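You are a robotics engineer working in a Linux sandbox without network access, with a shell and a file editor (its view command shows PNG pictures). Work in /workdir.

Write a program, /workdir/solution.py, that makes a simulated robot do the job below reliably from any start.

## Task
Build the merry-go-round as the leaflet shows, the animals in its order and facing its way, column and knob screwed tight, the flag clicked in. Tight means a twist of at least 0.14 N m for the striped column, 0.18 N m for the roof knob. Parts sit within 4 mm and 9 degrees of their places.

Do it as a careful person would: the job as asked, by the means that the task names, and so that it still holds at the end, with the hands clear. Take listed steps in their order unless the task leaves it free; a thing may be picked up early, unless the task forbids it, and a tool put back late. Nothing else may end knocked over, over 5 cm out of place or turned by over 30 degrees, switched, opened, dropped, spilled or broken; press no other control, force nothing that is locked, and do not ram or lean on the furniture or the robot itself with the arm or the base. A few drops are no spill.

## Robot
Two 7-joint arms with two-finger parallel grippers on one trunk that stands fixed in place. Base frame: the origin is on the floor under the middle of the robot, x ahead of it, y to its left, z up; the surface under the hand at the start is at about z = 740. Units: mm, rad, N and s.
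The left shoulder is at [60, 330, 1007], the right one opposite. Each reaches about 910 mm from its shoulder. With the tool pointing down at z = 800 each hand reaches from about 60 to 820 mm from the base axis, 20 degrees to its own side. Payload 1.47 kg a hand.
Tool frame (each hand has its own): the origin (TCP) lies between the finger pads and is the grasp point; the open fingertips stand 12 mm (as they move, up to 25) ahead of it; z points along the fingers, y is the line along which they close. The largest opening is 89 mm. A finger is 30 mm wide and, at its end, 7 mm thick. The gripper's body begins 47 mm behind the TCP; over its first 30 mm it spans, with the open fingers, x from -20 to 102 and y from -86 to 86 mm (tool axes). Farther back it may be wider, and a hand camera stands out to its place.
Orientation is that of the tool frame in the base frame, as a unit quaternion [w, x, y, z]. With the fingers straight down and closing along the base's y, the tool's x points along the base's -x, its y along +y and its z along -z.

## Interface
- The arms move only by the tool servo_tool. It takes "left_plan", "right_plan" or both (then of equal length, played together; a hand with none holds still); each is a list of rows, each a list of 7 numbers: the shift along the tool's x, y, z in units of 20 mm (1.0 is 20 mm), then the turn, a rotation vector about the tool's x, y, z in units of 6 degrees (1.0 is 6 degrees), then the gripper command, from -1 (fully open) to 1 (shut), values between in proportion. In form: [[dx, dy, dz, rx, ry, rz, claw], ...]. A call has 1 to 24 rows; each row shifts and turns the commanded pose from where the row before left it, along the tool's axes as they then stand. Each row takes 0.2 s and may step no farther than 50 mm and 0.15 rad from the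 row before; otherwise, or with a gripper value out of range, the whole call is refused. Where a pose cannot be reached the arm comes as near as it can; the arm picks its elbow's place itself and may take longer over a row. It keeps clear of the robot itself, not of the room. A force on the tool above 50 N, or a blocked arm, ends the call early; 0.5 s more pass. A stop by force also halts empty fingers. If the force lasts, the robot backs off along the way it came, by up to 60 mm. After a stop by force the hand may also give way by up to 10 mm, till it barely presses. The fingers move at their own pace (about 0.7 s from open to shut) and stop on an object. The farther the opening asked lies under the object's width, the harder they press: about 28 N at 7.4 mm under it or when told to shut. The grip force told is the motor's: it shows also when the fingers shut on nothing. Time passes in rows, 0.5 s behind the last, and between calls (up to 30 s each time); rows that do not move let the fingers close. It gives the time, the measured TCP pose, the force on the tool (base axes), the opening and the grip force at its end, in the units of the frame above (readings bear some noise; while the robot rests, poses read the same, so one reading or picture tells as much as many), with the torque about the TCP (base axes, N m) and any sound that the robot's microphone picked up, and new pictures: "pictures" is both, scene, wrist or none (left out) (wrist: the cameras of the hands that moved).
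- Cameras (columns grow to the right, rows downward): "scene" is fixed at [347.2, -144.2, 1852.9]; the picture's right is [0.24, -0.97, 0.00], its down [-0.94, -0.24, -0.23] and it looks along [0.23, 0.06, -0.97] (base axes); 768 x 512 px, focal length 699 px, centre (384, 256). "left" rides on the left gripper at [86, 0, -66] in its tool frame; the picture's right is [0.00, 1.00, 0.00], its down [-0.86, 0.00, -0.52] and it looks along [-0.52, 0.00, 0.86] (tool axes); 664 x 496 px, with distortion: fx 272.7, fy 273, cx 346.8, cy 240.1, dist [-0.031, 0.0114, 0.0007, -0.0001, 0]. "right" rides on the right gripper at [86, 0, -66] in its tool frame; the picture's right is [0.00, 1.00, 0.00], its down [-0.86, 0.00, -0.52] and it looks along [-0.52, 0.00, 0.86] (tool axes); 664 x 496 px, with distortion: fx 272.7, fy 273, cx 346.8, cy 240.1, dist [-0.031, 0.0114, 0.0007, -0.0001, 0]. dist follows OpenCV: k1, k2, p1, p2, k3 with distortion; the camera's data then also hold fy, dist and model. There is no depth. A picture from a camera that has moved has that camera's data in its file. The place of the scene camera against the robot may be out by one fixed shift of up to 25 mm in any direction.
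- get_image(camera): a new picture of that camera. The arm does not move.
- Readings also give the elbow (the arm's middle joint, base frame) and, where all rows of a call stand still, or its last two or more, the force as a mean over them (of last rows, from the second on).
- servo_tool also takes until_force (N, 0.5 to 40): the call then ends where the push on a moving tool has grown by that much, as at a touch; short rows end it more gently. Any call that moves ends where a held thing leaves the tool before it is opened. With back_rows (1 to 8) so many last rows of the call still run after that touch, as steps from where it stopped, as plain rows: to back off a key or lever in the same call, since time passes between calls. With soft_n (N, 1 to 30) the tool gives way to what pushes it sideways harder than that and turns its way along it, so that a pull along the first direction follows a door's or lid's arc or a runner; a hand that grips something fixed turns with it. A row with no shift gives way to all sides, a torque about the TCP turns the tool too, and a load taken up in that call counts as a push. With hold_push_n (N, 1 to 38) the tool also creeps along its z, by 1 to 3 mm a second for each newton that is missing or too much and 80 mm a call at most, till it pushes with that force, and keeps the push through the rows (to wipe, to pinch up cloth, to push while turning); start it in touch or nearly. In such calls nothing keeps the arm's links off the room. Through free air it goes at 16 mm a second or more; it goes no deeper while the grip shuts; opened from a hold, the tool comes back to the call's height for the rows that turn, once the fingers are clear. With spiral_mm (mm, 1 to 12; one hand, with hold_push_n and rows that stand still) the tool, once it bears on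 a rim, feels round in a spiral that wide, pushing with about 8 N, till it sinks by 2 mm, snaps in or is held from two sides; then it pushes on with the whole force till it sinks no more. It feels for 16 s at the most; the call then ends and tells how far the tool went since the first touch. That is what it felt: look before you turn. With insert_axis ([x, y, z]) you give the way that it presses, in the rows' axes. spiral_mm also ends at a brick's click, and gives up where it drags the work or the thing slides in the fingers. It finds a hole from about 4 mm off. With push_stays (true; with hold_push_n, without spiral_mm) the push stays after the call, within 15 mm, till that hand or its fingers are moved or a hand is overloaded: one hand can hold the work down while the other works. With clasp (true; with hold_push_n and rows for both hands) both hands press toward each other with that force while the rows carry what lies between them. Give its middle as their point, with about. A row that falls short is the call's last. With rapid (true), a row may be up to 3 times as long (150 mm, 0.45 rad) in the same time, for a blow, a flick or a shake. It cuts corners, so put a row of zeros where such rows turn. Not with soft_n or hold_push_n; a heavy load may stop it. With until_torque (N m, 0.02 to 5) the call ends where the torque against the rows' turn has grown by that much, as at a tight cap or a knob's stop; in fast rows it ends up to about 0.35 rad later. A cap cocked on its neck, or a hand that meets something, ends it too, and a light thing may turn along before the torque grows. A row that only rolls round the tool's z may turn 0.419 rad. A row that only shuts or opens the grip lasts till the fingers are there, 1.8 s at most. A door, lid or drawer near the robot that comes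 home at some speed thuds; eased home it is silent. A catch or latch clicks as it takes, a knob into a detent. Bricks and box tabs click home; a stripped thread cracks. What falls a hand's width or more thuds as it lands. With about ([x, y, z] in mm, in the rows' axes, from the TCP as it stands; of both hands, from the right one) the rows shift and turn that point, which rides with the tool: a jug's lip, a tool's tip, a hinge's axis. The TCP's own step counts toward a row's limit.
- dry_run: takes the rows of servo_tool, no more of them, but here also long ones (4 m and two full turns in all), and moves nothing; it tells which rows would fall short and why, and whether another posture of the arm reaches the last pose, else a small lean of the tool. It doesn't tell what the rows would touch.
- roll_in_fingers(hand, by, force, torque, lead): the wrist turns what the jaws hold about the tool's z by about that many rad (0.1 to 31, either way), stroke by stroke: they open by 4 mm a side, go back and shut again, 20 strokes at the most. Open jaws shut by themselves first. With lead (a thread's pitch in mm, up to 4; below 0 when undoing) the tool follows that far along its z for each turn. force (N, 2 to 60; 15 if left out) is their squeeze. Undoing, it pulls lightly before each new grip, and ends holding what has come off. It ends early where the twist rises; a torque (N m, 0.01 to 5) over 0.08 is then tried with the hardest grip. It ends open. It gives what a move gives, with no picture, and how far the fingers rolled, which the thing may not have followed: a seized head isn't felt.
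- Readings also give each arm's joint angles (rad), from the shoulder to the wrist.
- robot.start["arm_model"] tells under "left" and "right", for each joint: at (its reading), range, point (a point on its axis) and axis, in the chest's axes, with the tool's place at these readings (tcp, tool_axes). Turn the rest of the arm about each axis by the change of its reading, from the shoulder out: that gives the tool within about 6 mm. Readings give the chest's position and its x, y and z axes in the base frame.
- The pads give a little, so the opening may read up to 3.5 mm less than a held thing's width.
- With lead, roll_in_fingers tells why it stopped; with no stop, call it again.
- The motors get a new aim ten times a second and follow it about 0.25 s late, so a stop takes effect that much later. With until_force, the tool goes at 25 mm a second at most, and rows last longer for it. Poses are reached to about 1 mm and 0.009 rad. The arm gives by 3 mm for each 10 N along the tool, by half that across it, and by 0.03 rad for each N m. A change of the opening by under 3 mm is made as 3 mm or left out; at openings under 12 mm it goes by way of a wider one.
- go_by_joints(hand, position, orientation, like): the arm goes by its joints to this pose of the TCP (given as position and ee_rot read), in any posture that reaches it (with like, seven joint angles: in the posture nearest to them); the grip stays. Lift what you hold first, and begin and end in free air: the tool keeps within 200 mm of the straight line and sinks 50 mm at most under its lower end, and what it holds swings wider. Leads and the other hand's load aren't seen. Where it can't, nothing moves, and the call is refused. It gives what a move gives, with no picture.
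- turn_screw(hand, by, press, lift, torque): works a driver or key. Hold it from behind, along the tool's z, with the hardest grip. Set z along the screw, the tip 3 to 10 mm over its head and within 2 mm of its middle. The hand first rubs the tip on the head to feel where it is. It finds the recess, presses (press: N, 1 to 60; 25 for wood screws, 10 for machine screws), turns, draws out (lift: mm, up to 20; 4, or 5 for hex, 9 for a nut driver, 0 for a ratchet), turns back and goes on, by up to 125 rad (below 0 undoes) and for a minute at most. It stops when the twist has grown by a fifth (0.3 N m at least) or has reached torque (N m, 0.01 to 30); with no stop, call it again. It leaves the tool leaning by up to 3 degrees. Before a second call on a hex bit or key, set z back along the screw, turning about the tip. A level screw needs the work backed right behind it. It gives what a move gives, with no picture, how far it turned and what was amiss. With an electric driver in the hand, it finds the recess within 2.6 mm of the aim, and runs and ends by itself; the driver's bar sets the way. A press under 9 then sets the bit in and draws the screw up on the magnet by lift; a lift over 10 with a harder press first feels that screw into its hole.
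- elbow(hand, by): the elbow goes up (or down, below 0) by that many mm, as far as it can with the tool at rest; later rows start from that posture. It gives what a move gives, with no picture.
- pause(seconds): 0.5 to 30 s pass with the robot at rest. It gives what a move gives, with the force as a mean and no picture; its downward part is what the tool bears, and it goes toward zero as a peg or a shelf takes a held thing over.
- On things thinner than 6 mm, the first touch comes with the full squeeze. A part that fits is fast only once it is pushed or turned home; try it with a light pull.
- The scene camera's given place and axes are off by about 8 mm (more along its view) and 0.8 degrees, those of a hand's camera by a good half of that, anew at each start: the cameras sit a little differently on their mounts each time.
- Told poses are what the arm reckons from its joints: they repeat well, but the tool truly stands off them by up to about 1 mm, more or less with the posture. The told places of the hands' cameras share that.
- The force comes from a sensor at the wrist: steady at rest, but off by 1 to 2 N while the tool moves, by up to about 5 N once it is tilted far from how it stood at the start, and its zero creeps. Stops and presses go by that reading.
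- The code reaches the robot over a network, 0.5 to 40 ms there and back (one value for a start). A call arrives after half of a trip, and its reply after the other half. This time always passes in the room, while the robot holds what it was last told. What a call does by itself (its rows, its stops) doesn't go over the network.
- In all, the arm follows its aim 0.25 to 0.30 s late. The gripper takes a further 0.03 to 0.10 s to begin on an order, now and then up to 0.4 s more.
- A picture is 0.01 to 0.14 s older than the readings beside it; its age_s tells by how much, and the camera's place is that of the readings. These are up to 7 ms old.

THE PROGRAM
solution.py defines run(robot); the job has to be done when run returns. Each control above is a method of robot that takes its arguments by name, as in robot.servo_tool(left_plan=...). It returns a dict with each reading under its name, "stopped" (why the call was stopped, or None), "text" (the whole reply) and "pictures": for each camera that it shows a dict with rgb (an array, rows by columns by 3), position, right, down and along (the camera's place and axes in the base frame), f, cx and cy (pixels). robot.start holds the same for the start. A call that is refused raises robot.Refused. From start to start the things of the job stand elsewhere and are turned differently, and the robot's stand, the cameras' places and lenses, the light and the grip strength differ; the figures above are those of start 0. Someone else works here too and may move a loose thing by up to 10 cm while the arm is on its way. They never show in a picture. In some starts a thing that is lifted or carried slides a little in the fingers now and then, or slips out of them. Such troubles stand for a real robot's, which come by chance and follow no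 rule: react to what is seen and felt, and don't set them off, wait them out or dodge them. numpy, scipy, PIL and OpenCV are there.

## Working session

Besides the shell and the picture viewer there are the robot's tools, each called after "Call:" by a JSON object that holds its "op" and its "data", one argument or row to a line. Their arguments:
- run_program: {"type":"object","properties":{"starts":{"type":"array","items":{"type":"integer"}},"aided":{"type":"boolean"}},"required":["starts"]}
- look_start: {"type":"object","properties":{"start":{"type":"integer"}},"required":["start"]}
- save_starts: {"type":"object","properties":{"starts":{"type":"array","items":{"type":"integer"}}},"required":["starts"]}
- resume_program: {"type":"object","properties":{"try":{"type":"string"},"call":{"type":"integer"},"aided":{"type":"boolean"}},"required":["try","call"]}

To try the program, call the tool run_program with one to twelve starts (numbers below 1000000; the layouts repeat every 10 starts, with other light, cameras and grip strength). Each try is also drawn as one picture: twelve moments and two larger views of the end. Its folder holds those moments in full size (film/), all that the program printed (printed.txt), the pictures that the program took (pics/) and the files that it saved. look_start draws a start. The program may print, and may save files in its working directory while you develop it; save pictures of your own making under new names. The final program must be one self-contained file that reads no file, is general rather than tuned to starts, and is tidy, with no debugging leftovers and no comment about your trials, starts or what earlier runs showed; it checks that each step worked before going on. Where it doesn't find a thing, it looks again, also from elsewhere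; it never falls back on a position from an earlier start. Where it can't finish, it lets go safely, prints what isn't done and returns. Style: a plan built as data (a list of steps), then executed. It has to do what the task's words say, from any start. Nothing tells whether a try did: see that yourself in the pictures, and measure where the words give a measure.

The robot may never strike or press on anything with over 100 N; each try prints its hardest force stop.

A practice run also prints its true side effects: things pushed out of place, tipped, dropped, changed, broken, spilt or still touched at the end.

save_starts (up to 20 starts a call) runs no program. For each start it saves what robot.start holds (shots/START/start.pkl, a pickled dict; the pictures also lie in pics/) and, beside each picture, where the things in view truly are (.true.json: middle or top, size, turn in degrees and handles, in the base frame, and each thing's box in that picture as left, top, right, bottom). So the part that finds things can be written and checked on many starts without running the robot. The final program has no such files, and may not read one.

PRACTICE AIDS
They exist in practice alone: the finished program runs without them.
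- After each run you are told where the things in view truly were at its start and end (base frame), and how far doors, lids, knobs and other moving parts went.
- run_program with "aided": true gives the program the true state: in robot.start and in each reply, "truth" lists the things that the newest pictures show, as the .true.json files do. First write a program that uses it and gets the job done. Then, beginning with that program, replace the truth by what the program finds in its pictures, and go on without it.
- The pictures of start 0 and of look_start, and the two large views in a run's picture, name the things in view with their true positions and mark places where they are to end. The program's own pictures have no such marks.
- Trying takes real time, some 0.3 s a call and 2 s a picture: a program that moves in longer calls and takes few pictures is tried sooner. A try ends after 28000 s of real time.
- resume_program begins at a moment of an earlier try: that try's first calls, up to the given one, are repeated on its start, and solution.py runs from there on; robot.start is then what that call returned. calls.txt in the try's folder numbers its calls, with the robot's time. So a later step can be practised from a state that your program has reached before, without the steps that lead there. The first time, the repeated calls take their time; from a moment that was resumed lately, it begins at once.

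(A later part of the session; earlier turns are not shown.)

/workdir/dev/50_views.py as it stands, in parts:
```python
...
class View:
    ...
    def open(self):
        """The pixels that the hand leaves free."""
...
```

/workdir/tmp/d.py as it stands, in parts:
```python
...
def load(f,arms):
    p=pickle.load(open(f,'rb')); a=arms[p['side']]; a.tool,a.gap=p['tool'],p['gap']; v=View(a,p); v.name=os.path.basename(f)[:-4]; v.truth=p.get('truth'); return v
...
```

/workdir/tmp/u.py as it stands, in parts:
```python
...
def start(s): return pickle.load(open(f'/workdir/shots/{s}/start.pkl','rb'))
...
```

```bash
cd /workdir && cat dev/50_views.py dev/55_fit.py dev/60_find.py
```

```text
# ---------------------------------------------------------------------------------------------------- pictures

WOOD = np.array([160.0, 120.0, 68.0])      # the table's colour, against which each camera is balanced

COLOURS = {  # ranges of hue (degrees), saturation and value in a balanced picture
    'blue': ((195, 245), (0.22, 2), (25, 500)),
    'teal': ((135, 190), (0.25, 2), (35, 500)),
    'green': ((88, 135), (0.35, 2), (30, 500)),
    'yellow': ((29.5, 58), (0.7, 2), (35, 500)),
    'orange': ((10, 28), (0.68, 2), (35, 500)),
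    'red': ((-7, 12), (0.6, 2), (40, 500)),
    'pink': ((-35, 12), (0.42, 2), (40, 500)),
    'purple': ((262, 335), (0.22, 2), (25, 500)),
    'wood': ((20, 45), (0.4, 0.75), (30, 500)),
    'white': ((-400, 400), (-1, 0.42), (70, 500)),
}


def sample(image, pixels, method=cv2.INTER_LINEAR):
    """The image's values at an array of pixels."""
    shape = (*pixels.shape[:-1], *image.shape[2:])
    if not pixels.size:
        return np.zeros(shape)
    return cv2.remap(image, pixels.astype(np.float32).reshape(len(pixels), -1, 2), None, method).reshape(shape)


class View:
    """A picture of a hand's camera, with the means to project into it."""

    def __init__(self, arm, picture):
        self.arm, self.tool, self.gap = arm, arm.tool, arm.gap
        axes = Rotation.from_matrix(np.transpose([picture[k] for k in ('right', 'down', 'along')])).as_matrix()
        self.told = pose(picture['position'], axes)
        self.K = np.array([[picture['f'], 0, picture['cx']], [0, picture['fy'], picture['cy']], [0, 0, 1]])
        self.distortion = np.array(picture['dist'], float)
        self.rgb = picture['rgb'].astype(np.float32)
        if arm.gain is None:
            arm.gain = (WOOD / self.table_colour()).astype(np.float32)
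        self.rgb *= arm.gain
        self.hsv = cv2.cvtColor(cv2.GaussianBlur(self.rgb, (0, 0), 0.6), cv2.COLOR_RGB2HSV)
        self.hsv[..., 1] += 0.0009 * (self.hsv[..., 2] - 150)       # the light's glaze makes bright faces paler
        self.shade = 100 * np.log(self.rgb + 25)
        self.tints = {}

    @property
    def eye(self):
        return self.told @ self.arm.mount

    def project(self, points):
        q = apply(inv(self.eye), points)
        x, y = (q[..., k] / np.maximum(q[..., 2], 1.0) for k in (0, 1))
        (k1, k2, p1, p2, k3), r = self.distortion, x * x + y * y
        gain = 1 + r * (k1 + r * (k2 + r * k3))
        bent = np.stack([x * gain + 2 * p1 * x * y + p2 * (r + 2 * x * x),
                         y * gain + 2 * p2 * x * y + p1 * (r + 2 * y * y)], -1)
        return bent * np.diag(self.K)[:2] + self.K[:2, 2]

    def slopes(self, points):
        """How the pixel of each point moves as the point does (2 x 3 each)."""
        return np.stack([self.project(points + 0.05 * e) - self.project(points - 0.05 * e) for e in (X, Y, Z)], -1) * 10

    def at_height(self, pixel, z):
        """Where the ray through a pixel comes down to the height z (None if it does not)."""
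        flat = cv2.undistortPoints(np.array([[pixel]], float), self.K, self.distortion)[0, 0]
        ray = self.eye[:3, :3] @ np.r_[flat, 1]
        return self.eye[:3, 3] + ray * (z - self.eye[2, 3]) / ray[2] if ray[2] < -0.1 else None

    def scale(self, point):
        """Pixels per mm at a point."""
        return self.K[0, 0] / max(apply(inv(self.eye), point)[2], 40)

    def open(self):
        """The pixels that the hand leaves free."""
        mask = np.zeros(self.rgb.shape[:2], np.uint8)
        mask[4:-4, 4:-4] = 1
        for box in hand_boxes(self.gap)[:13]:
            hull = cv2.convexHull(self.project(apply(self.tool, box_corners(box))).clip(-3e3, 3e3).astype(np.int32))
            cv2.fillConvexPoly(mask, hull, 0)
        return cv2.erode(mask, np.ones((5, 5), np.uint8))

    def shows(self, points):
        """Which of the points lie in the picture and are not behind the hand."""
        pixels, local = self.project(points), apply(inv(self.tool), points)
        inside = ((pixels > 6) & (pixels < np.array(self.rgb.shape[1::-1]) - 7)).all(-1)
        return inside & ((sample(self.open, pixels.clip(-9, 3e3), cv2.INTER_NEAREST) > 0) | (local[..., 0] > 16))

    def table_colour(self):
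        points = np.stack(np.meshgrid(np.arange(300, 780, 6), np.arange(-600, 600, 6), TABLE_Z), -1).reshape(-1, 3)
        colours = sample(self.rgb, self.project(points[self.shows(points)])) + 1
        for _ in range(4):
            chroma = np.log(colours / colours[:, 1:2])
            off = np.linalg.norm(chroma - np.median(chroma, axis=0), axis=1)
            colours = colours[off <= np.quantile(off, 0.75)]
        return np.median(colours, axis=0)

    def tint(self, names):
        """For each pixel, how well it matches one of these colours, from 0 to 1."""
        if names not in self.tints:
            if len(names) > 1:
                self.tints[names] = np.max([self.tint((name,)) for name in names], axis=0)
            else:
                ranges = np.array(COLOURS[names[0]], np.float32)
                off = self.hsv - ranges.mean(1)
                off[..., 0] = wrap(off[..., 0], 360)
                inside = (np.ptp(ranges, axis=1) / 2 - np.abs(off)) / np.float32([4, 0.12, 25])
                self.tints[names] = np.clip(inside + 0.5, 0, 1).min(2)
        return self.tints[names]

    def contrast(self):
        """For each pixel, the tensor (xx, xy, yy) whose quadratic form is the squared contrast along a direction."""
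        smooth = cv2.GaussianBlur(self.shade, (0, 0), 0.8)
        dx, dy = (cv2.Sobel(smooth, -1, *order, scale=1 / 8) for order in ((1, 0), (0, 1)))
        return np.dstack([(dx * dx).sum(2), (dx * dy).sum(2), (dy * dy).sum(2)])


def hidden(shape, T, eye, points):
    """Which of the points a shape at the pose T hides from the eye."""
    eye, points = apply(inv(T), eye), apply(inv(T), points)
    rays, triangles = points - eye, shape.triangles - eye
    lengths = np.linalg.norm(rays, axis=1)
    miss = np.linalg.norm(np.cross(rays, shape.middle - eye), axis=1) / lengths
    near = np.flatnonzero((miss < shape.radius) & (lengths > norm(shape.middle - eye) - shape.radius))
    result = np.zeros(len(points), bool)
    if len(near):
        a, b, c = triangles[(triangles[:, 0] * shape.normals).sum(1) < 0].transpose(1, 0, 2)
        ab, bc, ca = (rays[near] @ np.cross(*pair).T for pair in ((a, b), (b, c), (c, a)))
        volume = (a * np.cross(b, c)).sum(1)
        share = volume / (ab + bc + ca + 1e-9)
        crossed = (ab * bc > 0) & (bc * ca > 0) & (share > 0) & (share < 1 - 1.0 / lengths[near, None])
        result[near] = crossed @ -np.sign(volume) > 0
    return result


class Edges:
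    """Points along those edges of a part that a view should show if the part has the pose T."""

    def __init__(self, view, part, T, others, most=260):
        self.view, self.part, shape, eye = view, part, part.shape, view.eye[:3, 3]
        toward = unit(apply(inv(T), eye) - shape.points)
        f1, f2 = (toward * shape.normals1).sum(1), (toward * shape.normals2).sum(1)
        outer = (f1 * f2 < 0) & ~shape.rim & (~shape.sharp | (np.maximum(f1, f2) > 0.1))
        index = np.flatnonzero(outer | (shape.sharp & ~shape.rim & (np.minimum(f1, f2) > 0.25)))
        stride = math.ceil(0.7 / view.scale(apply(T, shape.middle)))
        self.stride = max(math.ceil(len(index) / most), stride)
        index = np.r_[index[::self.stride], np.flatnonzero(shape.rim & (f1 > 0.2))[::stride]]
        index = index[~hidden(shape, T, eye, apply(T, shape.points[index]))]
        total, points = len(index), apply(T, shape.points[index])
        seen = view.shows(points) if total else np.zeros(0, bool)
        for other in others:
            if other is not part and other.pose is not None and seen.any():
                seen[seen] = ~hidden(other.shape, other.pose, eye, points[seen])
        index, self.points = index[seen], points[seen]
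        self.share, self.own, self.outer = len(index) / max(total, 1), shape.points[index], outer[index]
        self.pixels, self.slopes = view.project(self.points), view.slopes(self.points)
        along, out = (np.einsum('nij,nj->ni', self.slopes, v[index] @ T[:3, :3].T)
                      for v in (shape.tangents, shape.normals1 + shape.normals2))
        across = unit(along)[:, ::-1] * (1, -1)
        self.normals = across * np.where((across * out).sum(1) < 0, -1, 1)[:, None]
        self.plain = part.plain[index, None]
        self.weights = np.where(self.outer, 1.0, np.where(shape.rim[index], 0.6, 0.3))

    def __len__(self):
        return len(self.points)

    def tints(self, pixels):
        """How much the picture has of the part's colours just inside and just outside these places of the edges."""
        step = 1.7 * self.normals[:, None]
        tint = self.view.tint(self.part.kind.colours)
        return (np.where(self.plain, 1, sample(tint, pixels - step)),
                np.where(self.plain, 0.5, sample(tint, pixels + step)))

    def fits(self, shifts, present):
        """How well the picture bears out each point (0 to 1) after each of these shifts of the part.

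        If the part is known to be present, its colours count less: they are not to be relied on in shade or glare.
        """
        pixels = self.pixels[:, None] + np.einsum('nij,sj->nsi', self.slopes, shifts)
        (nx, ny), (inside, outside) = self.normals.T, self.tints(pixels)
        squared = np.einsum('nsk,nk->ns', sample(self.view.contrast, pixels), np.c_[nx * nx, 2 * nx * ny, ny * ny])
        edge, either = np.abs(squared) / (np.abs(squared) + 30), np.maximum(inside, outside)
        fits = np.where(self.outer[:, None], inside * (0.7 * edge + 0.3 * (1 - outside)), either * (0.5 + 0.5 * edge))
        return 0.3 * fits + 0.7 * edge * (0.6 + 0.4 * np.where(self.outer[:, None], inside, either)) if present else fits

    def agreement(self, shifts, present):
        weights = np.maximum(self.weights, 0.7 * present)
        return weights @ self.fits(shifts, present) * self.weights.sum() / weights.sum()

    def match(self, reach):
        """Moves each pixel across its edge onto the picture's edge, and weighs it by how clear that is."""
        steps = np.arange(-reach - 1.5, reach + 1.6, 0.5)
        pixels = self.pixels[:, None] + steps[:, None] * self.normals[:, None]
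        along = self.normals[:, None, ::-1] * (1, -1)
        shade = sum(sample(self.view.shade, pixels + k * along, cv2.INTER_CUBIC) for k in (-1, 0, 1)) / 3
        rgb = np.exp(shade / 100)
        rise = np.linalg.norm(rgb[:, 4:] - rgb[:, :-4], axis=2)
        before, here, after, steps = rise[:, :-2], rise[:, 1:-1], rise[:, 2:], steps[3:-3]
        inside, outside = self.tints(pixels[:, 3:-3])
        likely = 0.2 + np.where(self.outer[:, None], inside * (1.3 - outside), 0.5)
        merit = ((here >= before) & (here > after)) * here / (here + 25) * likely * np.exp(-(steps / reach) ** 2)
        best = np.arange(len(self)), merit.argmax(1)
        fine = 0.25 * (before[best] - after[best]) / np.minimum(before[best] - 2 * here[best] + after[best], -1e-6)
        self.pixels = self.pixels + (steps[best[1]] + fine.clip(-0.5, 0.5))[:, None] * self.normals
        self.weights = (merit[best] > 0) * np.clip((here[best] - 6) / 20, 0, 1) * np.minimum(likely[best] / 0.7, 1)
        return self


# ---------------------------------------------------------------------------------------------------- fitting

def motion(x):
    return pose(x[:3], rot(x[3:]))


@dataclass
class Guess:
    """A pose, and how far it may be off: in shift along and turn about the axes of a frame."""
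    pose: np.ndarray
    frame: np.ndarray
    spread: tuple
    x: np.ndarray = field(default_factory=lambda: np.zeros(6))

    @property
    def best(self):
        return self.frame @ motion(self.x) @ inv(self.frame) @ self.pose

    def slopes(self, points, gradients):
        """How residuals change with x, given their gradients at the points."""
        R = self.frame[:3, :3]
        return np.c_[gradients @ R, np.cross(points - apply(self.frame, self.x[:3]), gradients) @ R]


def on_table(T, tilt=0.002, turn=0.3):
    return Guess(T, pose(T[:3, 3]), (15, 15, 0.4, tilt, tilt, turn))


def residuals(edges, T, softness):
    """How far the part's edges at the pose T lie from their matches, with weights that play down the outliers."""
    points = apply(T, edges.own)
    off = ((edges.view.project(points) - edges.pixels) * edges.normals).sum(1)
    weights = np.sqrt(edges.weights / (1 + (off / softness) ** 2))
    return points, weights * off, weights[:, None] * np.einsum('ni,nij->nj', edges.normals, edges.view.slopes(points))


def refine(views, part, guess, others, reaches=(3.5, 2.5, 1.5)):
    """The pose near the guess at which the part's edges lie best on those of the pictures."""
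    prior = np.diag(1 / np.square(guess.spread))
    for reach in reaches:
        matches = [edges.match(reach) for edges in (Edges(view, part, guess.best, others) for view in views) if edges]
        for softness in (reach, reach / 2, reach / 3):
            normal, pull = prior.copy(), prior @ guess.x
            for edges in matches:
                points, off, gradients = residuals(edges, guess.best, softness)
                J = guess.slopes(points, gradients)
                normal, pull = normal + J.T @ J, pull + J.T @ off
            guess.x = guess.x - np.linalg.solve(normal, pull)
    return guess.best


def search(views, part, T, others, span=0.0, axes=(X, Y), present=False):
    """The shift of T along two axes, by the span at most, that the pictures bear out best; and how well (0 to 1)."""
    sets = [edges for edges in (Edges(view, part, T, others, 140) for view in views) if edges.share > 0.2]
    if not sets:
        return T, 0.0
    count = min(round(span * max(edges.view.scale(T[:3, 3]) for edges in sets) / 1.5), 16)
    shifts = np.array(list(itertools.product(np.linspace(-span, span, 2 * count + 1) * (count > 0), repeat=2))) @ axes
    scores = sum(edges.agreement(shifts, present) for edges in sets) / sum(edges.weights.sum() for edges in sets)
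    return shifted(T, shifts[scores.argmax()]), float(scores.max())


def advantage(view, part, T, rival):
    """How much better the picture bears out the pose T than its rival, on those edges by which the two differ."""
    scores = []
    for own, other in ((T, rival), (rival, T)):
        edges = Edges(view, part, own, (), 900)
        differ = np.abs(((view.project(apply(other, edges.own)) - edges.pixels) * edges.normals).sum(1)) > 2
        scores.append(edges.fits(np.zeros((1, 3)), True)[differ].sum() / (differ.sum() + 4))
    return scores[0] - scores[1]


def calibrate(arm, sightings):
    """Finds how the camera sits from sightings (view, part, the pose that it seems to have there) of parts at rest."""
    views, parts = (list(dict.fromkeys(sighting[k] for sighting in sightings)) for k in (0, 1))
    matches = [Edges(view, part, T, ()).match(2) for view, part, T in sightings]
    mount = Guess(np.eye(4), np.eye(4), (8, 8, 8, 0.01, 0.01, 0.01))
    guesses = {part: on_table(pose([*T[:2, 3], TABLE_Z], rot(Z * heading(T[:, 0])))) for _, part, T in sightings}
    guesses.update({view: Guess(np.eye(4), view.tool, (0.3, 0.3, 0.3, 0.001, 0.001, 0.001)) for view in views})
    unknowns = [mount, *guesses.values()]
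    columns = {key: np.arange(6) + 6 * (k + 1) for k, key in enumerate(guesses)}
    prior = np.diag(np.concatenate([1 / np.square(guess.spread) for guess in unknowns]))
    for softness in (100, 20, 5, 2, 1, 0.7, 0.5):
        normal, pull = prior.copy(), prior @ np.concatenate([guess.x for guess in unknowns])
        for edges in matches:
            place, jitter = guesses[edges.part], guesses[edges.view]
            points, off, gradients = residuals(edges, jitter.best @ place.best, softness)
            J = np.c_[-Guess(np.eye(4), edges.view.eye, ()).slopes(points, gradients),
                      place.slopes(points, gradients), jitter.slopes(points, gradients)]
            index = np.r_[np.arange(6), columns[edges.part], columns[edges.view]]
            normal[np.ix_(index, index)] += J.T @ J
            pull[index] += J.T @ off
        for guess, step in zip(unknowns, np.linalg.solve(normal, pull).reshape(-1, 6)):
            guess.x = guess.x - step
        arm.mount = mount.best
    for part in parts:
        part.pose = guesses[part].best


# ---------------------------------------------------------------------------------------------------- finding

SEEN = 0.5                  # the score from which a part counts as seen where it is expected ...
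FOUND = 0.62                # ... and where it is not
TABLE_AREA = np.array([(230, -760), (960, 690)])


def spots(view, part, height, others):
    """Where the middle of the part may be, judged by the patches of its colour."""
    mask = ((view.tint(part.kind.colours[:1]) > 0.5) * view.open).astype(np.uint8)
    size = 2 * round(view.scale(np.r_[view.eye[:2, 3], TABLE_Z]) * {'roof': 22, 'column': 7, 'flag': 10}.get(part.name, 1))
    mask = cv2.morphologyEx(mask, cv2.MORPH_CLOSE, cv2.getStructuringElement(cv2.MORPH_ELLIPSE, (size + 1, size + 1)))
    found = []
    for contour in cv2.findContours(mask, cv2.RETR_EXTERNAL, cv2.CHAIN_APPROX_NONE)[0]:
        if len(contour) < 14:
            continue
        pixel, sides, _ = cv2.minAreaRect(contour)
        point = view.at_height(pixel, height)
        if point is None or (point[:2] < TABLE_AREA[0]).any() or (point[:2] > TABLE_AREA[1]).any():
            continue
        length = max(sides) / view.scale(point)
        behind = view.at_height(pixel, TABLE_Z)
        taken = any(norm(other.middle - point) < 22 or hidden(
            other.shape, other.pose, view.eye[:3, 3], [behind if part.kind.colours[0] in other.kind.colours else point])[0]
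            for other in others if other is not part and other.pose is not None)
        if 0.6 * part.extents[1] < length < 1.45 * part.extents[2] + 8 and not taken:
            found.append(point)
    return found


def nearest_views(views, point, count):
    views = [view for view in views if view.shows(point[None])[0]]
    return sorted(views, key=lambda view: norm(view.eye[:3, 3] - point))[:count]


def settle(views, part, T, others, span, present=False):
    """The best pose on the table near T, and its score."""
    T = search(views, part, T, others, span, present=present)[0]
    racked = part.kind.lift and T[2, 2] > 0.98
    T = refine(views, part, on_table(T, 0.015, 0.02) if racked else on_table(T), others)
    return search(views, part, T, others, present=present)


def evidence(views, part, T, others, score):
    """The score as weighed by the length of the edges in sight, so that no pose wins by hiding its misfits."""
    sets = [Edges(view, part, T, others, 140) for view in views]
    return (score - 0.25) * sum(edges.stride * edges.weights.sum() for edges in sets) ** 0.7


def locate(views, part, T, others, span, present=False):
    """Like settle, whichever way the part is turned."""
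    def best(T, yaws, span):
        tries = [search(views[:2], part, part.moved(T, apply(T, part.heart), yaw), (), span, present=present) for yaw in yaws]
        return [T for T, score in sorted(tries, key=lambda result: -result[1]) if score > 0.5 * SEEN]

    yaws = part.yaws(T)
    rough = best(T, yaws, span)[:3]
    if len(yaws) > 1:
        rough = [(best(T, yaws[1] * np.linspace(-0.4, 0.4, 5), 3) or [T])[0] for T in rough]
    return max((settle(views, part, T, others, 3, present) for T in rough), default=(T, 0.0),
               key=lambda result: evidence(views, part, result[0], others, result[1]))


def find(views, part, stances, others, count=1, present=False):
    """Poses (the best first) at which the pictures show such a part, in one of the stances but anywhere."""
    results = []
    for stance in stances:
        places = []
        for view in views:
            for point in spots(view, part, apply(stance, part.heart)[2], others):
                if all(norm(point - place) > 14 for place in places):
                    places.append(point)
        results += [locate(nearest_views(views, place, 3), part, part.moved(stance, place), others,
                           6 + 0.14 * part.shape.radius, present) for place in places]
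    chosen = []
    for T, score in sorted(results, key=lambda result: -result[1]):
        if score > (SEEN if present else FOUND) and all(norm(apply(T, part.heart) - apply(other, part.heart)) > 25 for other in chosen):
            chosen.append(T)
    return chosen[:count]


def sight(views, part):
    """Where each picture, taken by itself, shows a big part; the poses have the camera's error in them."""
    rest, found = part.resting(Z), []
    for view in views:
        for point in spots(view, part, apply(rest, part.heart)[2], ()):
            tries = [search([view], part, part.moved(rest, point, yaw), (), 25) for yaw in part.yaws(rest)]
            T = max(tries, key=lambda result: result[1])[0]
            T = refine([view], part, Guess(T, pose(T[:3, 3]), (15, 15, 15, 0.01, 0.01, 0.3)), (), (5, 3.5, 2.5, 1.5))
            if Edges(view, part, T, ()).share > 0.7 and search([view], part, T, ())[1] > SEEN:
                found.append((view, part, T))
    middle = np.median([T[:2, 3] for _, _, T in found] or [(0, 0)], axis=0)
    return [(view, part, T) for view, _, T in found if norm(T[:2, 3] - middle) < 25]


def find_leaflet(views, leaflet):
    """The pose at which the leaflet, standing behind the parts, covers most of the white and least of the rest."""
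    sheet = leaflet.shape.cloud[:45 * 32].reshape(45, 32, 3)[::4, ::4].reshape(-1, 3)
    best, steps = np.array([800.0, 0.0, 0.0]), np.array([30.0, 40.0, 0.1])
    for counts in ((5, 10, 5), (3, 3, 3), (3, 3, 3)):
        grid = best + steps * np.array(list(itertools.product(*(range(-k, k + 1) for k in counts))))
        points = np.array([apply(pose((x, y, TABLE_Z), rot(Z * yaw)), sheet) for x, y, yaw in grid])
        scores = 0
        for view in views:
            white, pixels = cv2.blur(view.tint(('white',)), (9, 9)), view.project(points)
            scores = scores + (view.shows(points) * (sample(white, pixels.clip(-9, 3e3)) - 0.4)).sum(1)
        best, steps = grid[np.argmax(scores)], steps / 3
    return settle(views, leaflet, pose((*best[:2], TABLE_Z), rot(Z * best[2])), (), 24)


def find_holder(views, holder, poles, others):
    """The holder has one more place than there are poles, at either end of their row."""
    feet = np.array([pole.pose[:3, 3] for pole in poles])
    along = np.linalg.svd(feet - feet.mean(0))[2][0]
    tries = [holder.moved(holder.resting(Z), feet.mean(0) + side * along * POLE_PITCH / 2, heading(along))
             for side in (1, -1)]
    near = nearest_views(views, feet.mean(0), 4)
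    return max((search(near, holder, T, others, 2) for T in tries), key=lambda result: result[1])
```

```bash
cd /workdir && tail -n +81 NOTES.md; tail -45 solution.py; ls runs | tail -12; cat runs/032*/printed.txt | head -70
```

```text
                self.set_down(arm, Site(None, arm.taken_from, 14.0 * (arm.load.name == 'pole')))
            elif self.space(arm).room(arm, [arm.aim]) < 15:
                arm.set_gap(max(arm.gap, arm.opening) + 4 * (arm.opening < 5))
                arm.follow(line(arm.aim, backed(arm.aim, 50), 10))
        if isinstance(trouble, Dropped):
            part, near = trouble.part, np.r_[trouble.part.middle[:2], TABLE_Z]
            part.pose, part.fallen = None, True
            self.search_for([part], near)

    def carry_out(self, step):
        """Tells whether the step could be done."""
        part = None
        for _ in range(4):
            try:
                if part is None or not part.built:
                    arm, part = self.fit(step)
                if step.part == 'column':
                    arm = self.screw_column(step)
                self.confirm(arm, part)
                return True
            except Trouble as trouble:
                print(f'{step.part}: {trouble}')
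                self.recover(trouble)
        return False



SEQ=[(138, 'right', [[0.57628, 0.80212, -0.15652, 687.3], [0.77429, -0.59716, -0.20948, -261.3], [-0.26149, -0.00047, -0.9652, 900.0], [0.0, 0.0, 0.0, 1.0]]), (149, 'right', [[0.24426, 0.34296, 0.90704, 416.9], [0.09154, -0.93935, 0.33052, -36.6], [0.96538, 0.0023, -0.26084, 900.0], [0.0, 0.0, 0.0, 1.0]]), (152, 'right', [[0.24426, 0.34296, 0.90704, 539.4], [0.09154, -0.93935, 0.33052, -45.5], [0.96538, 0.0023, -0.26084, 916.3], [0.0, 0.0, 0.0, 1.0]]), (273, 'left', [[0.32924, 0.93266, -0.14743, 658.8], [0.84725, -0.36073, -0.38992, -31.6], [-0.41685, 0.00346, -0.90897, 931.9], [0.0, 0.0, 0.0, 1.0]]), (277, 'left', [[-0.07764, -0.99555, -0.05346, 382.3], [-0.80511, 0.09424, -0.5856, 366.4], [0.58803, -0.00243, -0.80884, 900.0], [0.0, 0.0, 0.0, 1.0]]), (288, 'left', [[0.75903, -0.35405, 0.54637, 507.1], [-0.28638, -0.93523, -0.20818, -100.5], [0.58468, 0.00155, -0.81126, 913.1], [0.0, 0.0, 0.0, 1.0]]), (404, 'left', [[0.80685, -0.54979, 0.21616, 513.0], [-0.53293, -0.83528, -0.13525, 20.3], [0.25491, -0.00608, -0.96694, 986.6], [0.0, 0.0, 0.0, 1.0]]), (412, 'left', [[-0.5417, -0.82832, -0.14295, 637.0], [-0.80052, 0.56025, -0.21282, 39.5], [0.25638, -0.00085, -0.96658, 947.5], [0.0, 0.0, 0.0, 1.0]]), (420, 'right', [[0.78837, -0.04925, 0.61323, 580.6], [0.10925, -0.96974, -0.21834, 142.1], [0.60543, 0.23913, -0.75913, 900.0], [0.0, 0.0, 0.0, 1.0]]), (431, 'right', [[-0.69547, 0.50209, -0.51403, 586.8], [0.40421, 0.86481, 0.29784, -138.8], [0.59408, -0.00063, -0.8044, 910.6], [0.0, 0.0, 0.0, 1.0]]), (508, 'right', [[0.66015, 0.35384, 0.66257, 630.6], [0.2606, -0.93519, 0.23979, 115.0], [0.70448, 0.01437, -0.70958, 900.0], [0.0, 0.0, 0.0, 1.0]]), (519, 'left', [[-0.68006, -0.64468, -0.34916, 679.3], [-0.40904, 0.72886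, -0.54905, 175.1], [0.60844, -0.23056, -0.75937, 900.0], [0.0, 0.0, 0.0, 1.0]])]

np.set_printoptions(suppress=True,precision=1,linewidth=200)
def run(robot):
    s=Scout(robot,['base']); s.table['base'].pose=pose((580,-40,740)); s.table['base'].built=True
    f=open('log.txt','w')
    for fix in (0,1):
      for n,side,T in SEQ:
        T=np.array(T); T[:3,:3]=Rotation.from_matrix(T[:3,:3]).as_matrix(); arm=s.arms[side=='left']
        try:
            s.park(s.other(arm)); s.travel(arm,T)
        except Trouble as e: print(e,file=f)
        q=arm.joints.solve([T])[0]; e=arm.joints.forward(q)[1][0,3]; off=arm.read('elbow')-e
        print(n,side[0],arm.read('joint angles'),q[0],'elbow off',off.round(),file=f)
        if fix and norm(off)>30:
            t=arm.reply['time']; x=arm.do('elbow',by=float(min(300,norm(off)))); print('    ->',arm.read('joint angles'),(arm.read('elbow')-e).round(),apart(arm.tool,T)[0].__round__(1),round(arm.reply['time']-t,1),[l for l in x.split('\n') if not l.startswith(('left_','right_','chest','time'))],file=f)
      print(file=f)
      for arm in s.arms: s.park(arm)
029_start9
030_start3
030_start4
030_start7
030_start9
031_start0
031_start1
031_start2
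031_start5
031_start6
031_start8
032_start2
```

```bash
cd /workdir && cat tmp/e.py tmp/h.py tmp/w.py tmp/s2.py; cat dev/20_mesh.py
```

```text
def sub(f,a,b):
    import glob
    p=glob.glob('/workdir/dev/'+f+'*')[0]; s=open(p).read(); assert s.count(a)>=1,(f,a); open(p,'w').write(s.replace(a,b))
def cut(f,a,b,new):
    import glob
    p=glob.glob('/workdir/dev/'+f+'*')[0]; s=open(p).read(); i=s.index(a); j=s.index(b,i+1) if b else len(s); open(p,'w').write(s[:i]+new+s[j:])
exec(open('/workdir/tmp/w.py').read().rsplit("if __name__",1)[0])
def V(run,n): return restore(glob.glob(f'/workdir/runs/{run}*/v{n}.pkl')[0])
def true(v,name,near=None):
    ts=[tpose(t) for t in v.truth if tname(t)==name]
    return min(ts,key=lambda T:norm(T[:3,3]-near[:3,3])) if near is not None else ts[0]
# w.py RUN n1 n2 ... : overlay believed parts (before that picture was used) on saved views
import os; os.environ['UPTO']='89'
exec(open('/workdir/tmp/d.py').read())
def restore(f):
    p=pickle.load(open(f,'rb')); a=FakeArm(p['side']); a.mount=p['mount']; a.gain=p['gain']; v=load(f,{p['side']:a})
    tab=Table([q[0] for q in p['parts']])
    for part,q in zip(tab.parts,p['parts']): part.pose,part.built,part.slot=q[1:]
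    if p['load']:
        a.hold=p['load'][1]; a.grip=Grip(**p['load'][2]); a.load=min([q for q in tab.parts if q.name==p['load'][0] and q.pose is not None],key=lambda q:norm(q.pose[:3,3]-(v.tool@a.hold)[:3,3]))
    return v,tab
def draw(v,tab,k=1.0,box=(0,0,664,400)):
    im=np.clip(v.rgb[...,::-1],0,255).astype(np.uint8)[box[1]:box[3],box[0]:box[2]]; im=cv2.resize(im,None,fx=k,fy=k,interpolation=cv2.INTER_CUBIC)
    for p in tab.parts:
        if p.pose is not None and apply(inv(v.eye),p.middle)[2]>20:
            for u in ((Edges(v,p,p.pose,tab.parts).pixels-box[:2]+.5)*k-.5).round().astype(int): cv2.circle(im,tuple(u.tolist()),0,(255,255,0),-1)
    cv2.putText(im,v.name,(3,12),0,0.45,(0,255,255)); return im
if __name__=='__main__':
    d=glob.glob(f'/workdir/runs/{sys.argv[1]}*')[0]; ims=[]
    for a in sys.argv[2:]:
        n,*o=a.split(':'); v,tab=restore(f'{d}/v{n}.pkl')
        if o: b=tuple(map(int,o[0].split(','))); ims.append(draw(v,tab,min(664/(b[2]-b[0]),400/(b[3]-b[1])),b))
        else: ims.append(draw(v,tab))
    tile(ims,min(2,len(ims)))
exec(open('/workdir/tmp/h.py').read())
import re
np.set_printoptions(precision=2); rng=np.random.default_rng(0)
# load tracking: start from the hold at the pick (first view), with and without made-up slides
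for d in sorted(glob.glob('/workdir/runs/030_*')):
    hold=None
    for l in open(d+'/log.txt'):
        if ' pick ' in l: hold=None; k=0
        m=re.search(r'track_load v(\d+) .*\) ([a-z ]+) off',l)
        if not m or int(m[1])>760 or m[2] not in sys.argv[1:]: continue
        v,tab=restore(f'{d}/v{m[1]}.pkl'); a=v.arm; k+=1
        if k>3: continue
        if hold is None: hold=a.hold
        a.hold=hold; r=tab.track_load(v); out=[]
        for j in range(4):
            g=apply(hold,a.grip.point); a.hold=shifted(turned(hold,Y*rng.normal()*.08*(j%2),g),v.tool[2,:3]*rng.uniform(3,9)); e0=apart(a.hold,hold)[0]; tab.track_load(v)
            e=(v.tool@a.hold)[:3,3]-(v.tool@hold)[:3,3]; out.append(f'{e0:4.1f}>{norm(e[:2]):4.1f},{e[2]:4.1f}')
        print(d[-6:],m[1],m[2],a.grip.name[2],np.array(r),' | '.join(out))
# ---------------------------------------------------------------------------------------------------- shapes

def lathe(profile, sides=48, phase=0.0):
    """Faces of a body of revolution; the profile (radius, height) runs from the bottom round the outside to the top."""
    angles = (np.arange(sides + 1) + phase) * 2 * math.pi / sides
    rings = [np.c_[r * np.cos(angles), r * np.sin(angles), np.full(sides + 1, z)] for r, z in profile]
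    return [np.array([a[k], a[k + 1], b[k + 1], b[k]]) for a, b in zip(rings, rings[1:]) for k in range(sides)]


def bar(profile):
    """Like lathe, with a square section; the profile gives half widths."""
    return lathe([(r * math.sqrt(2), z) for r, z in profile], 4, 0.5)


def slab(outline, thickness):
    """Faces of an outline (x, z; anticlockwise) drawn out along y."""
    near, far = (np.array([(x, y, z) for x, z in outline], float) for y in (-thickness / 2, thickness / 2))
    return [near, far[::-1]] + [np.array([near[k], near[k - 1], far[k - 1], far[k]]) for k in range(len(near))]


def square_rim(corners):
    """The rim of an upright square hole (corners anticlockwise from above) as edges."""
    corners = np.array(corners, float)
    top = unit(np.cross(corners[2] - corners[0], corners[3] - corners[1]))
    return [(corners[k - 1], corners[k], top, unit(np.cross(Z, corners[k] - corners[k - 1]))) for k in range(4)]


class Shape:
    """A polyhedron, kept as points along its edges (to match with pictures) and as triangles (to see what it hides)."""

    def __init__(self, faces, rims=()):
        sides, triangles, normals = {}, [], []
        for face in faces:
            normal = unit(np.cross(face, np.roll(face, -1, 0)).sum(0))
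            keys = [tuple(np.round(p, 3)) for p in face]
            for k in range(len(face)):
                if keys[k - 1] != keys[k]:
                    sides.setdefault(frozenset((keys[k - 1], keys[k])), [face[k - 1], face[k]]).append(normal)
                if k > 1 and len({keys[0], keys[k - 1], keys[k]}) == 3:
                    triangles.append((face[0], face[k - 1], face[k]))
                    normals.append(normal)
        edges = [(*e[:3], e[-1]) for e in sides.values()]
        samples = []
        for number, (a, b, n1, n2) in enumerate(edges + list(rims)):
            count = max(1, round(norm(b - a) / 1.5))
            samples += [(*(a + (b - a) * (k + 0.5) / count), *unit(b - a), *n1, *n2, number >= len(edges))
                        for k in range(count)]
        samples = np.array(samples)
        cells = np.round(samples[:, :3] / (6 if np.ptp(samples[:, 0]) > 150 else 3))
        self.cloud = samples[np.unique(cells, axis=0, return_index=True)[1], :3]
        bend = (samples[:, 6:9] * samples[:, 9:12]).sum(1)
        samples, bend = samples[bend < 0.9999], bend[bend < 0.9999]
        self.points, self.tangents, self.normals1, self.normals2 = (samples[:, k:k + 3] for k in (0, 3, 6, 9))
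        self.sharp, self.rim = bend < 0.8, samples[:, 12] > 0
        self.triangles, self.normals = np.array(triangles), np.array(normals)
        self.corners = np.unique(np.round(self.triangles.reshape(-1, 3), 3), axis=0)
        self.middle = (self.corners.min(0) + self.corners.max(0)) / 2
        self.radius = float(np.linalg.norm(self.corners - self.middle, axis=1).max())
```

```bash
cd /workdir && cat runs/032*/log.txt | cut -c1-220; python3 - <<'E'
import pickle
s=pickle.load(open('/workdir/shots/0/start.pkl','rb')) if __import__('os').path.exists('/workdir/shots/0/start.pkl') else None
import glob
if s is None: s=pickle.load(open(glob.glob('/workdir/shots/*/start.pkl')[0],'rb'))
print(s['arm_model']['left']['range'], s['arm_model']['left']['axis'])
E
grep -n "step 13" -A 40 runs/031_start1/log.txt | cut -c1-200
```

```text
138 r [ 0.6  1.1 -1.   1.   0.6  1.6 -1.1] [ 0.2  0.8 -0.   1.  -0.2  1.5 -0.7] elbow off [ -6.  79. -40.]
149 r [-0.8 -1.5  1.7  2.9 -0.1 -0.9  1.7] [ 0.9  0.5  0.1  2.7  0.7 -1.4  0. ] elbow off [-278.   87. -221.]
152 r [-1.4 -1.2  1.9  2.6 -0.  -1.   1.1] [ 0.7  0.5 -0.   2.5  0.4 -1.2 -0. ] elbow off [-148.  155. -124.]
273 l [0.3 0.9 0.2 0.9 0.3 1.3 1.6] [0.4 0.9 0.1 0.9 0.4 1.4 1.5] elbow off [1. 5. 1.]
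277 l [-0.7 -0.2  0.3  2.5  0.6  1.3 -2.4] [-0.4 -0.2 -0.   2.5  0.6  1.3 -2.4] elbow off [  6. -12.  -1.]
288 l [ 0.1  0.4  0.7  2.  -1.2  0.5  1.3] [ 0.9  0.3 -0.2  2.  -0.7  0.3  1.1] elbow off [55. 51. -8.]
404 l [-0.5  0.2  1.2  2.  -0.2  0.8  0.2] [ 0.6  0.1 -0.   2.  -0.   0.8  0. ] elbow off [25. 35. -4.]
412 l [-0.2  1.   1.1  1.1 -0.6  1.5 -1.4] [ 0.3  0.7  0.1  1.1  0.2  1.4 -1.8] elbow off [ 45.  81. -45.]
420 r [ 0.7  0.8  0.4  1.3 -1.1  1.1  1.4] [ 1.   0.7 -0.2  1.4 -0.7  0.9  1.3] elbow off [ 48. -36.  -5.]
431 r [-0.4  1.1  1.1  1.1 -0.4  1.8 -2.1] [ 0.1  0.8  0.1  1.1  0.4  1.8 -2.4] elbow off [ 23. -89. -48.]
508 r [ 0.4  0.6  0.3  1.7 -1.3  0.4  1.3] [ 1.   0.6 -0.5  1.8 -0.4  0.1  0.8] elbow off [ 62. -75.   0.]
519 l [-0.1  1.1  0.2  0.7  0.4  1.7 -2.4] [-0.   1.1  0.1  0.7  0.5  1.7 -2.4] elbow off [ 0.  5. -1.]

138 r [ 0.   0.9  0.3  1.  -0.4  1.5 -0.6] [ 0.2  0.8 -0.   1.  -0.2  1.5 -0.7] elbow off [  6. -29.  -4.]
    -> [ 0.   0.8  0.3  1.  -0.4  1.5 -0.6] [  6. -29.  -4.] 2.5 0.9 ['right hand out of reach, approached as far as the arm can: row 1']
149 r [ 1.9  0.7 -0.8  2.8  0.6 -1.1  0.5] [ 0.9  0.5  0.1  2.7  0.7 -1.4  0. ] elbow off [-130.   58.  -26.]
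    -> [ 1.6  0.6 -0.5  2.8  0.7 -1.2  0.3] [-78.  37.  -6.] 1.3 1.1 ['right hand out of reach, approached as far as the arm can: row 1']
152 r [ 1.3  0.6 -0.6  2.5  0.3 -1.1  0.3] [ 0.7  0.5 -0.   2.5  0.4 -1.2 -0. ] elbow off [-55.  60. -13.]
    -> [ 1.1  0.6 -0.5  2.5  0.3 -1.1  0.2] [-40.  42.  -6.] 0.7 1.1 ['right hand out of reach, approached as far as the arm can: row 1']
273 l [0.3 0.9 0.2 0.9 0.3 1.3 1.6] [0.4 0.9 0.1 0.9 0.4 1.4 1.5] elbow off [1. 5. 1.]
277 l [-0.7 -0.1  0.2  2.5  0.6  1.3 -2.4] [-0.4 -0.2 -0.   2.5  0.6  1.3 -2.4] elbow off [  7. -10.  -1.]
288 l [ 0.1  0.4  0.7  2.  -1.1  0.5  1.3] [ 0.9  0.3 -0.2  2.  -0.7  0.3  1.1] elbow off [53. 49. -9.]
    -> [ 0.4  0.3  0.4  2.  -1.   0.4  1.2] [28. 26. -2.] 0.6 1.2 ['left hand out of reach, approached as far as the arm can: row 1']
404 l [ 0.   0.1  0.6  2.  -0.1  0.8  0.1] [ 0.6  0.1 -0.   2.  -0.   0.8  0. ] elbow off [ 7. 10. -1.]
412 l [-0.   0.8  0.7  1.1 -0.2  1.4 -1.6] [ 0.3  0.7  0.1  1.1  0.2  1.4 -1.8] elbow off [ 25.  53. -17.]
    -> [ 0.1  0.8  0.5  1.1 -0.1  1.4 -1.7] [16. 36. -8.] 1.2 1.0 ['left hand out of reach, approached as far as the arm can: row 1']
420 r [ 0.7  0.8  0.4  1.3 -1.1  1.1  1.4] [ 1.   0.7 -0.2  1.4 -0.7  0.9  1.3] elbow off [ 46. -36.  -4.]
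    -> [ 0.8  0.7  0.2  1.3 -1.   1.1  1.4] [ 35. -27.  -1.] 1.3 1.1 ['right hand out of reach, approached as far as the arm can: row 1']
431 r [-0.3  1.   0.9  1.1 -0.2  1.7 -2.1] [ 0.1  0.8  0.1  1.1  0.4  1.8 -2.4] elbow off [ 18. -76. -31.]
    -> [ 0.   0.8  0.3  1.1  0.2  1.7 -2.4] [  2. -19.  -1.] 1.5 1.4 ['right hand out of reach, approached as far as the arm can: row 1']
508 r [ 1.1  0.7 -0.5  1.8 -0.2  0.1  0.7] [ 1.   0.6 -0.5  1.8 -0.4  0.1  0.8] elbow off [-5.  7. -3.]
519 l [-0.1  1.1  0.4  0.6  0.3  1.7 -2.4] [-0.   1.1  0.1  0.7  0.5  1.7 -2.4] elbow off [ 2. 10. -9.]

[[-3.05433, 3.05433], [-2.02458, 2.05949], [-3.05433, 3.05433], [-0.05236, 3.15905], [-3.05433, 3.05433], [-1.65806, 3.10669], [-3.05433, 3.05433]] [[0.0, 0.0, -1.0], [0.6346, 0.7729, 0.0], [0.2073, -0.1702, -0.9633], [0.435, 0.8981, -0.0651], [-0.8768, 0.4389, 0.1966], [0.4477, 0.8942, 0.0002], [-0.0001, -0.0002, 1.0]]
276: 463 == step 13 knob t=910.8 cpu=98 pics=112
277- 463 best [18] [18] -> 1.1 R (29, 40, 0, 0, 0) site(column,None,0) 
278- 463 pick R knob (29, 40, 0, 0, 0)
279- 466  relocate v466 knob -> True knob off [-0.6 -0.4 -0.5] yaw -0 tilt 0/0.0
280- 468  relocate v468 knob -> True knob off [-0.7 -0.9 -0.2] yaw -0 tilt 0/0.0
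281- 472 line_up R site(column,None,0)
282- 473  track_load v473 -> (0.07,0.00) knob off [-0.4 -0.5  0.1] yaw -0 tilt 0/0.2
283- 473  lookout v473 site(column,None,0) -> [ 590  -60 1027]z[  0   0 -10]x[9 3 0] 
284- 476  track_load v476 -> (0.43,0.01) knob off [-0.5  0.2 -0.9] yaw 0 tilt 0/0.5
285- 476  track_toy v476 -> True platform off [0.  0.5 0.1] yaw -0 tilt 0/0.0
286- 476  track_upright v476 column -> 0.78 column off [0.1 0.5 0.4] yaw -0 tilt 0/0.0
287- 479  track_load v479 -> (0.34,0.01) knob off [-1.  -0.1 -0. ] yaw -0 tilt 1/0.4
288- 479 enter R site(column,None,0) knob
289- 482   servo r [611.9 -51.8 995.4] F [-1.5 -1.5  0.4] gap 29.6 stopped in row 7 (right hand): touch
290- 482  sink R site(column,None,0) 0 -> True h 0.3 F [-1.5 -1.5  0.4]
291- 483   servo r [612.  -51.6 995.1] F [-0.9 -1.2  3.1] gap 29.6 
292- 485  starts_thread R -> False 
293- 489   servo r [611.5 -52.  995.5] F [0.1 0.9 0.1] gap 29.6 stopped in row 8 (right hand): touch
294- 489  sink R site(column,None,0) 0 -> True h 0.4 F [0.1 0.9 0.1]
295- 490   servo r [611.6 -51.7 995.1] F [0.8 1.4 5. ] gap 29.6 
296- 492  starts_thread R -> False 
297- 496   servo r [613.6 -52.8 995.6] F [-0.9  0.9  0.1] gap 29.6 stopped in row 7 (right hand): touch
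298- 496  sink R site(column,None,0) 0 -> True h 0.5 F [-0.9  0.9  0.1]
299- 497   servo r [613.1 -52.9 995.4] F [-1.3 -0.1  2.7] gap 29.6 
300- 499  starts_thread R -> False 
301- 503  sink R site(column,None,0) 0 -> True h 0.6 F [-0.4 -1.5  3.2]
302- 504   servo r [613.4 -52.6 995.2] F [-3.6 -2.7  3.7] gap 29.6 
303- 506  starts_thread R -> False 
304- 510   servo r [613.  -51.5 995.9] F [-0.8 -0.4  0.1] gap 29.6 stopped in row 7 (right hand): touch
305- 510  sink R site(column,None,0) 0 -> True h 0.8 F [-0.8 -0.4  0.1]
306- 511   servo r [613.  -51.8 995.5] F [-3.7 -3.6  3.8] gap 29.6 
307- 513  starts_thread R -> False 
308- 517   servo r [612.6 -51.3 995.7] F [ 0.2 -2.   0. ] gap 29.6 stopped in row 7 (right hand): touch
309- 517  sink R site(column,None,0) 0 -> True h 0.6 F [ 0.2 -2.   0. ]
310- 518   servo r [612.7 -51.5 995.4] F [-1.4 -4.3  2.8] gap 29.6 
311- 520  starts_thread R -> False 
312- 524   servo r [611.  -51.4 995.6] F [-0.8  1.  -3. ] gap 29.6 stopped in row 5 (right hand): touch
313- 524  sink R site(column,None,0) 0 -> True h 0.5 F [-0.8  1.  -3. ]
314- 525   servo r [611.5 -50.9 995.2] F [0.  0.7 2.6] gap 29.6 
315- 527  starts_thread R -> False 
316- 531   servo r [610.2 -52.  995.9] F [-0.7  0.4  0.3] gap 29.6 stopped in row 7 (right hand): touch
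```

```bash
cd /workdir && export OMP_NUM_THREADS=1 && sed -n '/== step 10/,$p' runs/031_start2/log.txt | cut -c1-190 | head -70; python3 tmp/w.py 031_start2 508 522 530 534 2>&1 | tail -2
```

```text
 401 == step 10 lion t=840.0 cpu=102 pics=96
 401 best [72] [4] -> 8.3 L (20, 0, 36, 22, 14) site(pole,2,-1) 
 401 spin -1
 404  track_toy v404 -> True platform off [-0.5  1.1  0.2] yaw -0 tilt 0/0.2
 404  track_upright v404 pole -> 0.56 pole off [-1.2  0.1 -0.1] yaw -0 tilt 0/0.4
 406  track_toy v406 -> True platform off [-0.4  0.9  0.2] yaw -0 tilt 0/0.2
 406  track_upright v406 pole -> 0.61 pole off [-1.1  0.  -0.1] yaw -0 tilt 0/0.3
 412  track_toy v412 -> True platform off [0.1 0.9 0.2] yaw -0 tilt 0/0.2
 412 best [72] [4] -> 6.3 R (20, 180, 36, -22, -14) site(pole,3,0) 
 412 pick R lion (20, 180, 36, -22, -14)
 416  go_by l [ 380.1  399.9 1100. ] F [-0.5 -1.   1.2] gap 88.8 
 420  relocate v420 lion -> True lion off [ 0.8 -0.2  0.1] yaw 0 tilt 0/0.0
 422  relocate v422 lion -> True lion off [ 1.  -0.1  0.1] yaw 0 tilt 0/0.0
 426 line_up R site(pole,3,0)
 427  ?? SLID lion [-0.4  0.2 -2.6] down is [-0.6 -0.2  0.8] tilt 14
 427  track_load v427 -> (1.21,0.00) lion off [ 1.4 -0.2 -0.7] yaw 1 tilt 14/13.5
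 427  lookout v427 site(pole,3,0) -> [ 587 -140  911]z[-5  3 -8]x[-7  4  6] 
 431  track_load v431 -> (0.39,0.01) lion off [-0.7  0.7 -1.2] yaw -0 tilt 2/0.4
 431  track_toy v431 -> True platform off [-0.   0.6  0.2] yaw -0 tilt 0/0.2
 431  track_upright v431 pole -> 0.72 pole off [-0.4  0.4 -0.5] yaw -0 tilt 0/0.1
 434  track_load v434 -> (5.43,0.16) lion off [ 0.1  0.2 -1.7] yaw -0 tilt 3/9.1
 434 enter R site(pole,3,0) lion
 437  sink R site(pole,3,0) 63 -> True h 62.6 F [-0.6 -0.5  0.4]
 437 lower R site(pole,3,0)
 438   servo r [568.  -92.9 913. ] F [-0.7 -0.7  0.5] gap 20.0 stopped in row 3 (right hand): touch
 439   servo r [567.2 -92.5 912.5] F [-0.3 -0.9  4.2] gap 20.0 
 441   servo r [568.2 -92.5 912.2] F [-0.3 -0.6  0.9] gap 20.0 stopped in row 3 (right hand): touch
 442   servo r [567.6 -92.5 911.4] F [-0.5 -0.6  3.7] gap 20.0 
 444   servo r [568.3 -92.  911.4] F [-0.5 -0.6  0.9] gap 20.0 stopped in row 3 (right hand): touch
 445   servo r [568.  -93.5 910.7] F [ 0.2 -0.8  4.4] gap 20.0 
 447   servo r [568.3 -92.9 910.9] F [ 0.  -1.2  1.1] gap 20.0 stopped in row 3 (right hand): touch
 448   servo r [568.  -93.  910.4] F [ 0.  -1.3  4.3] gap 20.0 
 450   servo r [568.6 -93.  910. ] F [-0.1 -0.9  0.6] gap 20.0 stopped in row 3 (right hand): touch
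 451   servo r [568.2 -93.2 909.2] F [ 0.1 -0.9  2.8] gap 20.0 
 453   servo r [568.5 -93.3 909.4] F [-0.3 -0.2  0.9] gap 20.0 stopped in row 3 (right hand): touch
 454   servo r [568.3 -93.1 908.4] F [ 0.  -0.9  4.8] gap 20.0 
 454  sink R site(pole,3,0) 0.50 -> False h 56.8 F [ 0.  -0.9  4.8]
 455  !! Trouble the lion jams on its way down
 455 line_up R site(pole,3,0)
 456  track_load v456 -> (0.45,0.01) lion off [ 0.2  0.2 -1.7] yaw -1 tilt 6/0.5
 456  lookout v456 site(pole,3,0) -> [ 591 -142  902]z[-6  4 -7]x[-6  3  7] 
 459  track_load v459 -> (0.39,0.00) lion off [-0.2 -0.3 -2.1] yaw -0 tilt 7/0.9
 459  track_toy v459 -> True platform off [-0.2  0.4  0.2] yaw 0 tilt 0/0.2
 459  track_upright v459 pole -> 0.65 pole off [-0.9  0.4 -0.5] yaw 1 tilt 0/0.3
 462  track_load v462 -> (0.33,0.00) lion off [ 0.2 -0.4 -2. ] yaw -0 tilt 7/1.2
 462 enter R site(pole,3,0) lion
 465   servo r [562.6 -90.7 914.6] F [-0.5 -0.6  0.5] gap 20.0 stopped in row 14 (right hand): touch
 465  sink R site(pole,3,0) 63 -> True h 62.6 F [-0.5 -0.6  0.5]
 465 lower R site(pole,3,0)
 466   servo r [562.9 -91.3 913.3] F [-0.3 -1.   0.9] gap 20.0 stopped in row 4 (right hand): touch
 467   servo r [562.3 -91.2 912.5] F [-0.1 -1.2  3.5] gap 20.0 
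 469   servo r [563.5 -91.  912.5] F [-0.3 -1.2  1.5] gap 20.0 stopped in row 3 (right hand): touch
 470   servo r [563.  -91.2 911.7] F [-0.4 -1.4  4. ] gap 20.0 
 472   servo r [563.4 -91.2 911.9] F [-0.3 -1.   1.4] gap 20.0 stopped in row 3 (right hand): touch
 473   servo r [562.8 -91.2 911.2] F [ 0.  -1.5  4.5] gap 20.0 
 475   servo r [563.5 -90.9 911.2] F [-0.2 -1.3  1.4] gap 20.0 stopped in row 3 (right hand): touch
 476   servo r [563.2 -90.8 910.7] F [-0.1 -1.5  4.5] gap 20.0 
 478   servo r [563.7 -91.  910.5] F [-0.4 -1.4  1.4] gap 20.0 stopped in row 3 (right hand): touch
 479   servo r [563.5 -91.6 910. ] F [ 0.4 -1.6  4.7] gap 20.0 
 481   servo r [564.1 -92.2 910.5] F [ 0.  -0.6  1. ] gap 20.0 stopped in row 4 (right hand): touch
 482   servo r [563.9 -92.  909.6] F [ 0.3 -1.2  4.5] gap 20.0 
 484   servo r [564.2 -92.1 909.3] F [ 0.2 -1.   0.2] gap 20.0 stopped in row 3 (right hand): touch
 485   servo r [563.8 -92.5 908.4] F [ 0.1 -1.1  3.7] gap 20.0 
 486  sink R site(pole,3,0) 0.50 -> False h 56.3 F [ 0.  -1.3  3.6]
 487  !! Trouble the lion jams on its way down
 487 line_up R site(pole,3,0)
 488  track_load v488 -> (0.17,0.00) lion off [ 0.  -0.1 -1.9] yaw -0 tilt 6/0.2
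 488  lookout v488 site(pole,3,0) -> [ 584 -141  902]z[-6  4 -7]x[-6  4  7] 
 491  track_load v491 -> (0.39,0.00) lion off [ 0.1  0.1 -2.1] yaw -1 tilt 7/0.9
 491  track_toy v491 -> True platform off [0.1 0.2 0.2] yaw 1 tilt 0/0.2
                  ~~~~^^^^^^^^
FileNotFoundError: [Errno 2] No such file or directory: '/workdir/runs/031_start2/v522.pkl'
```

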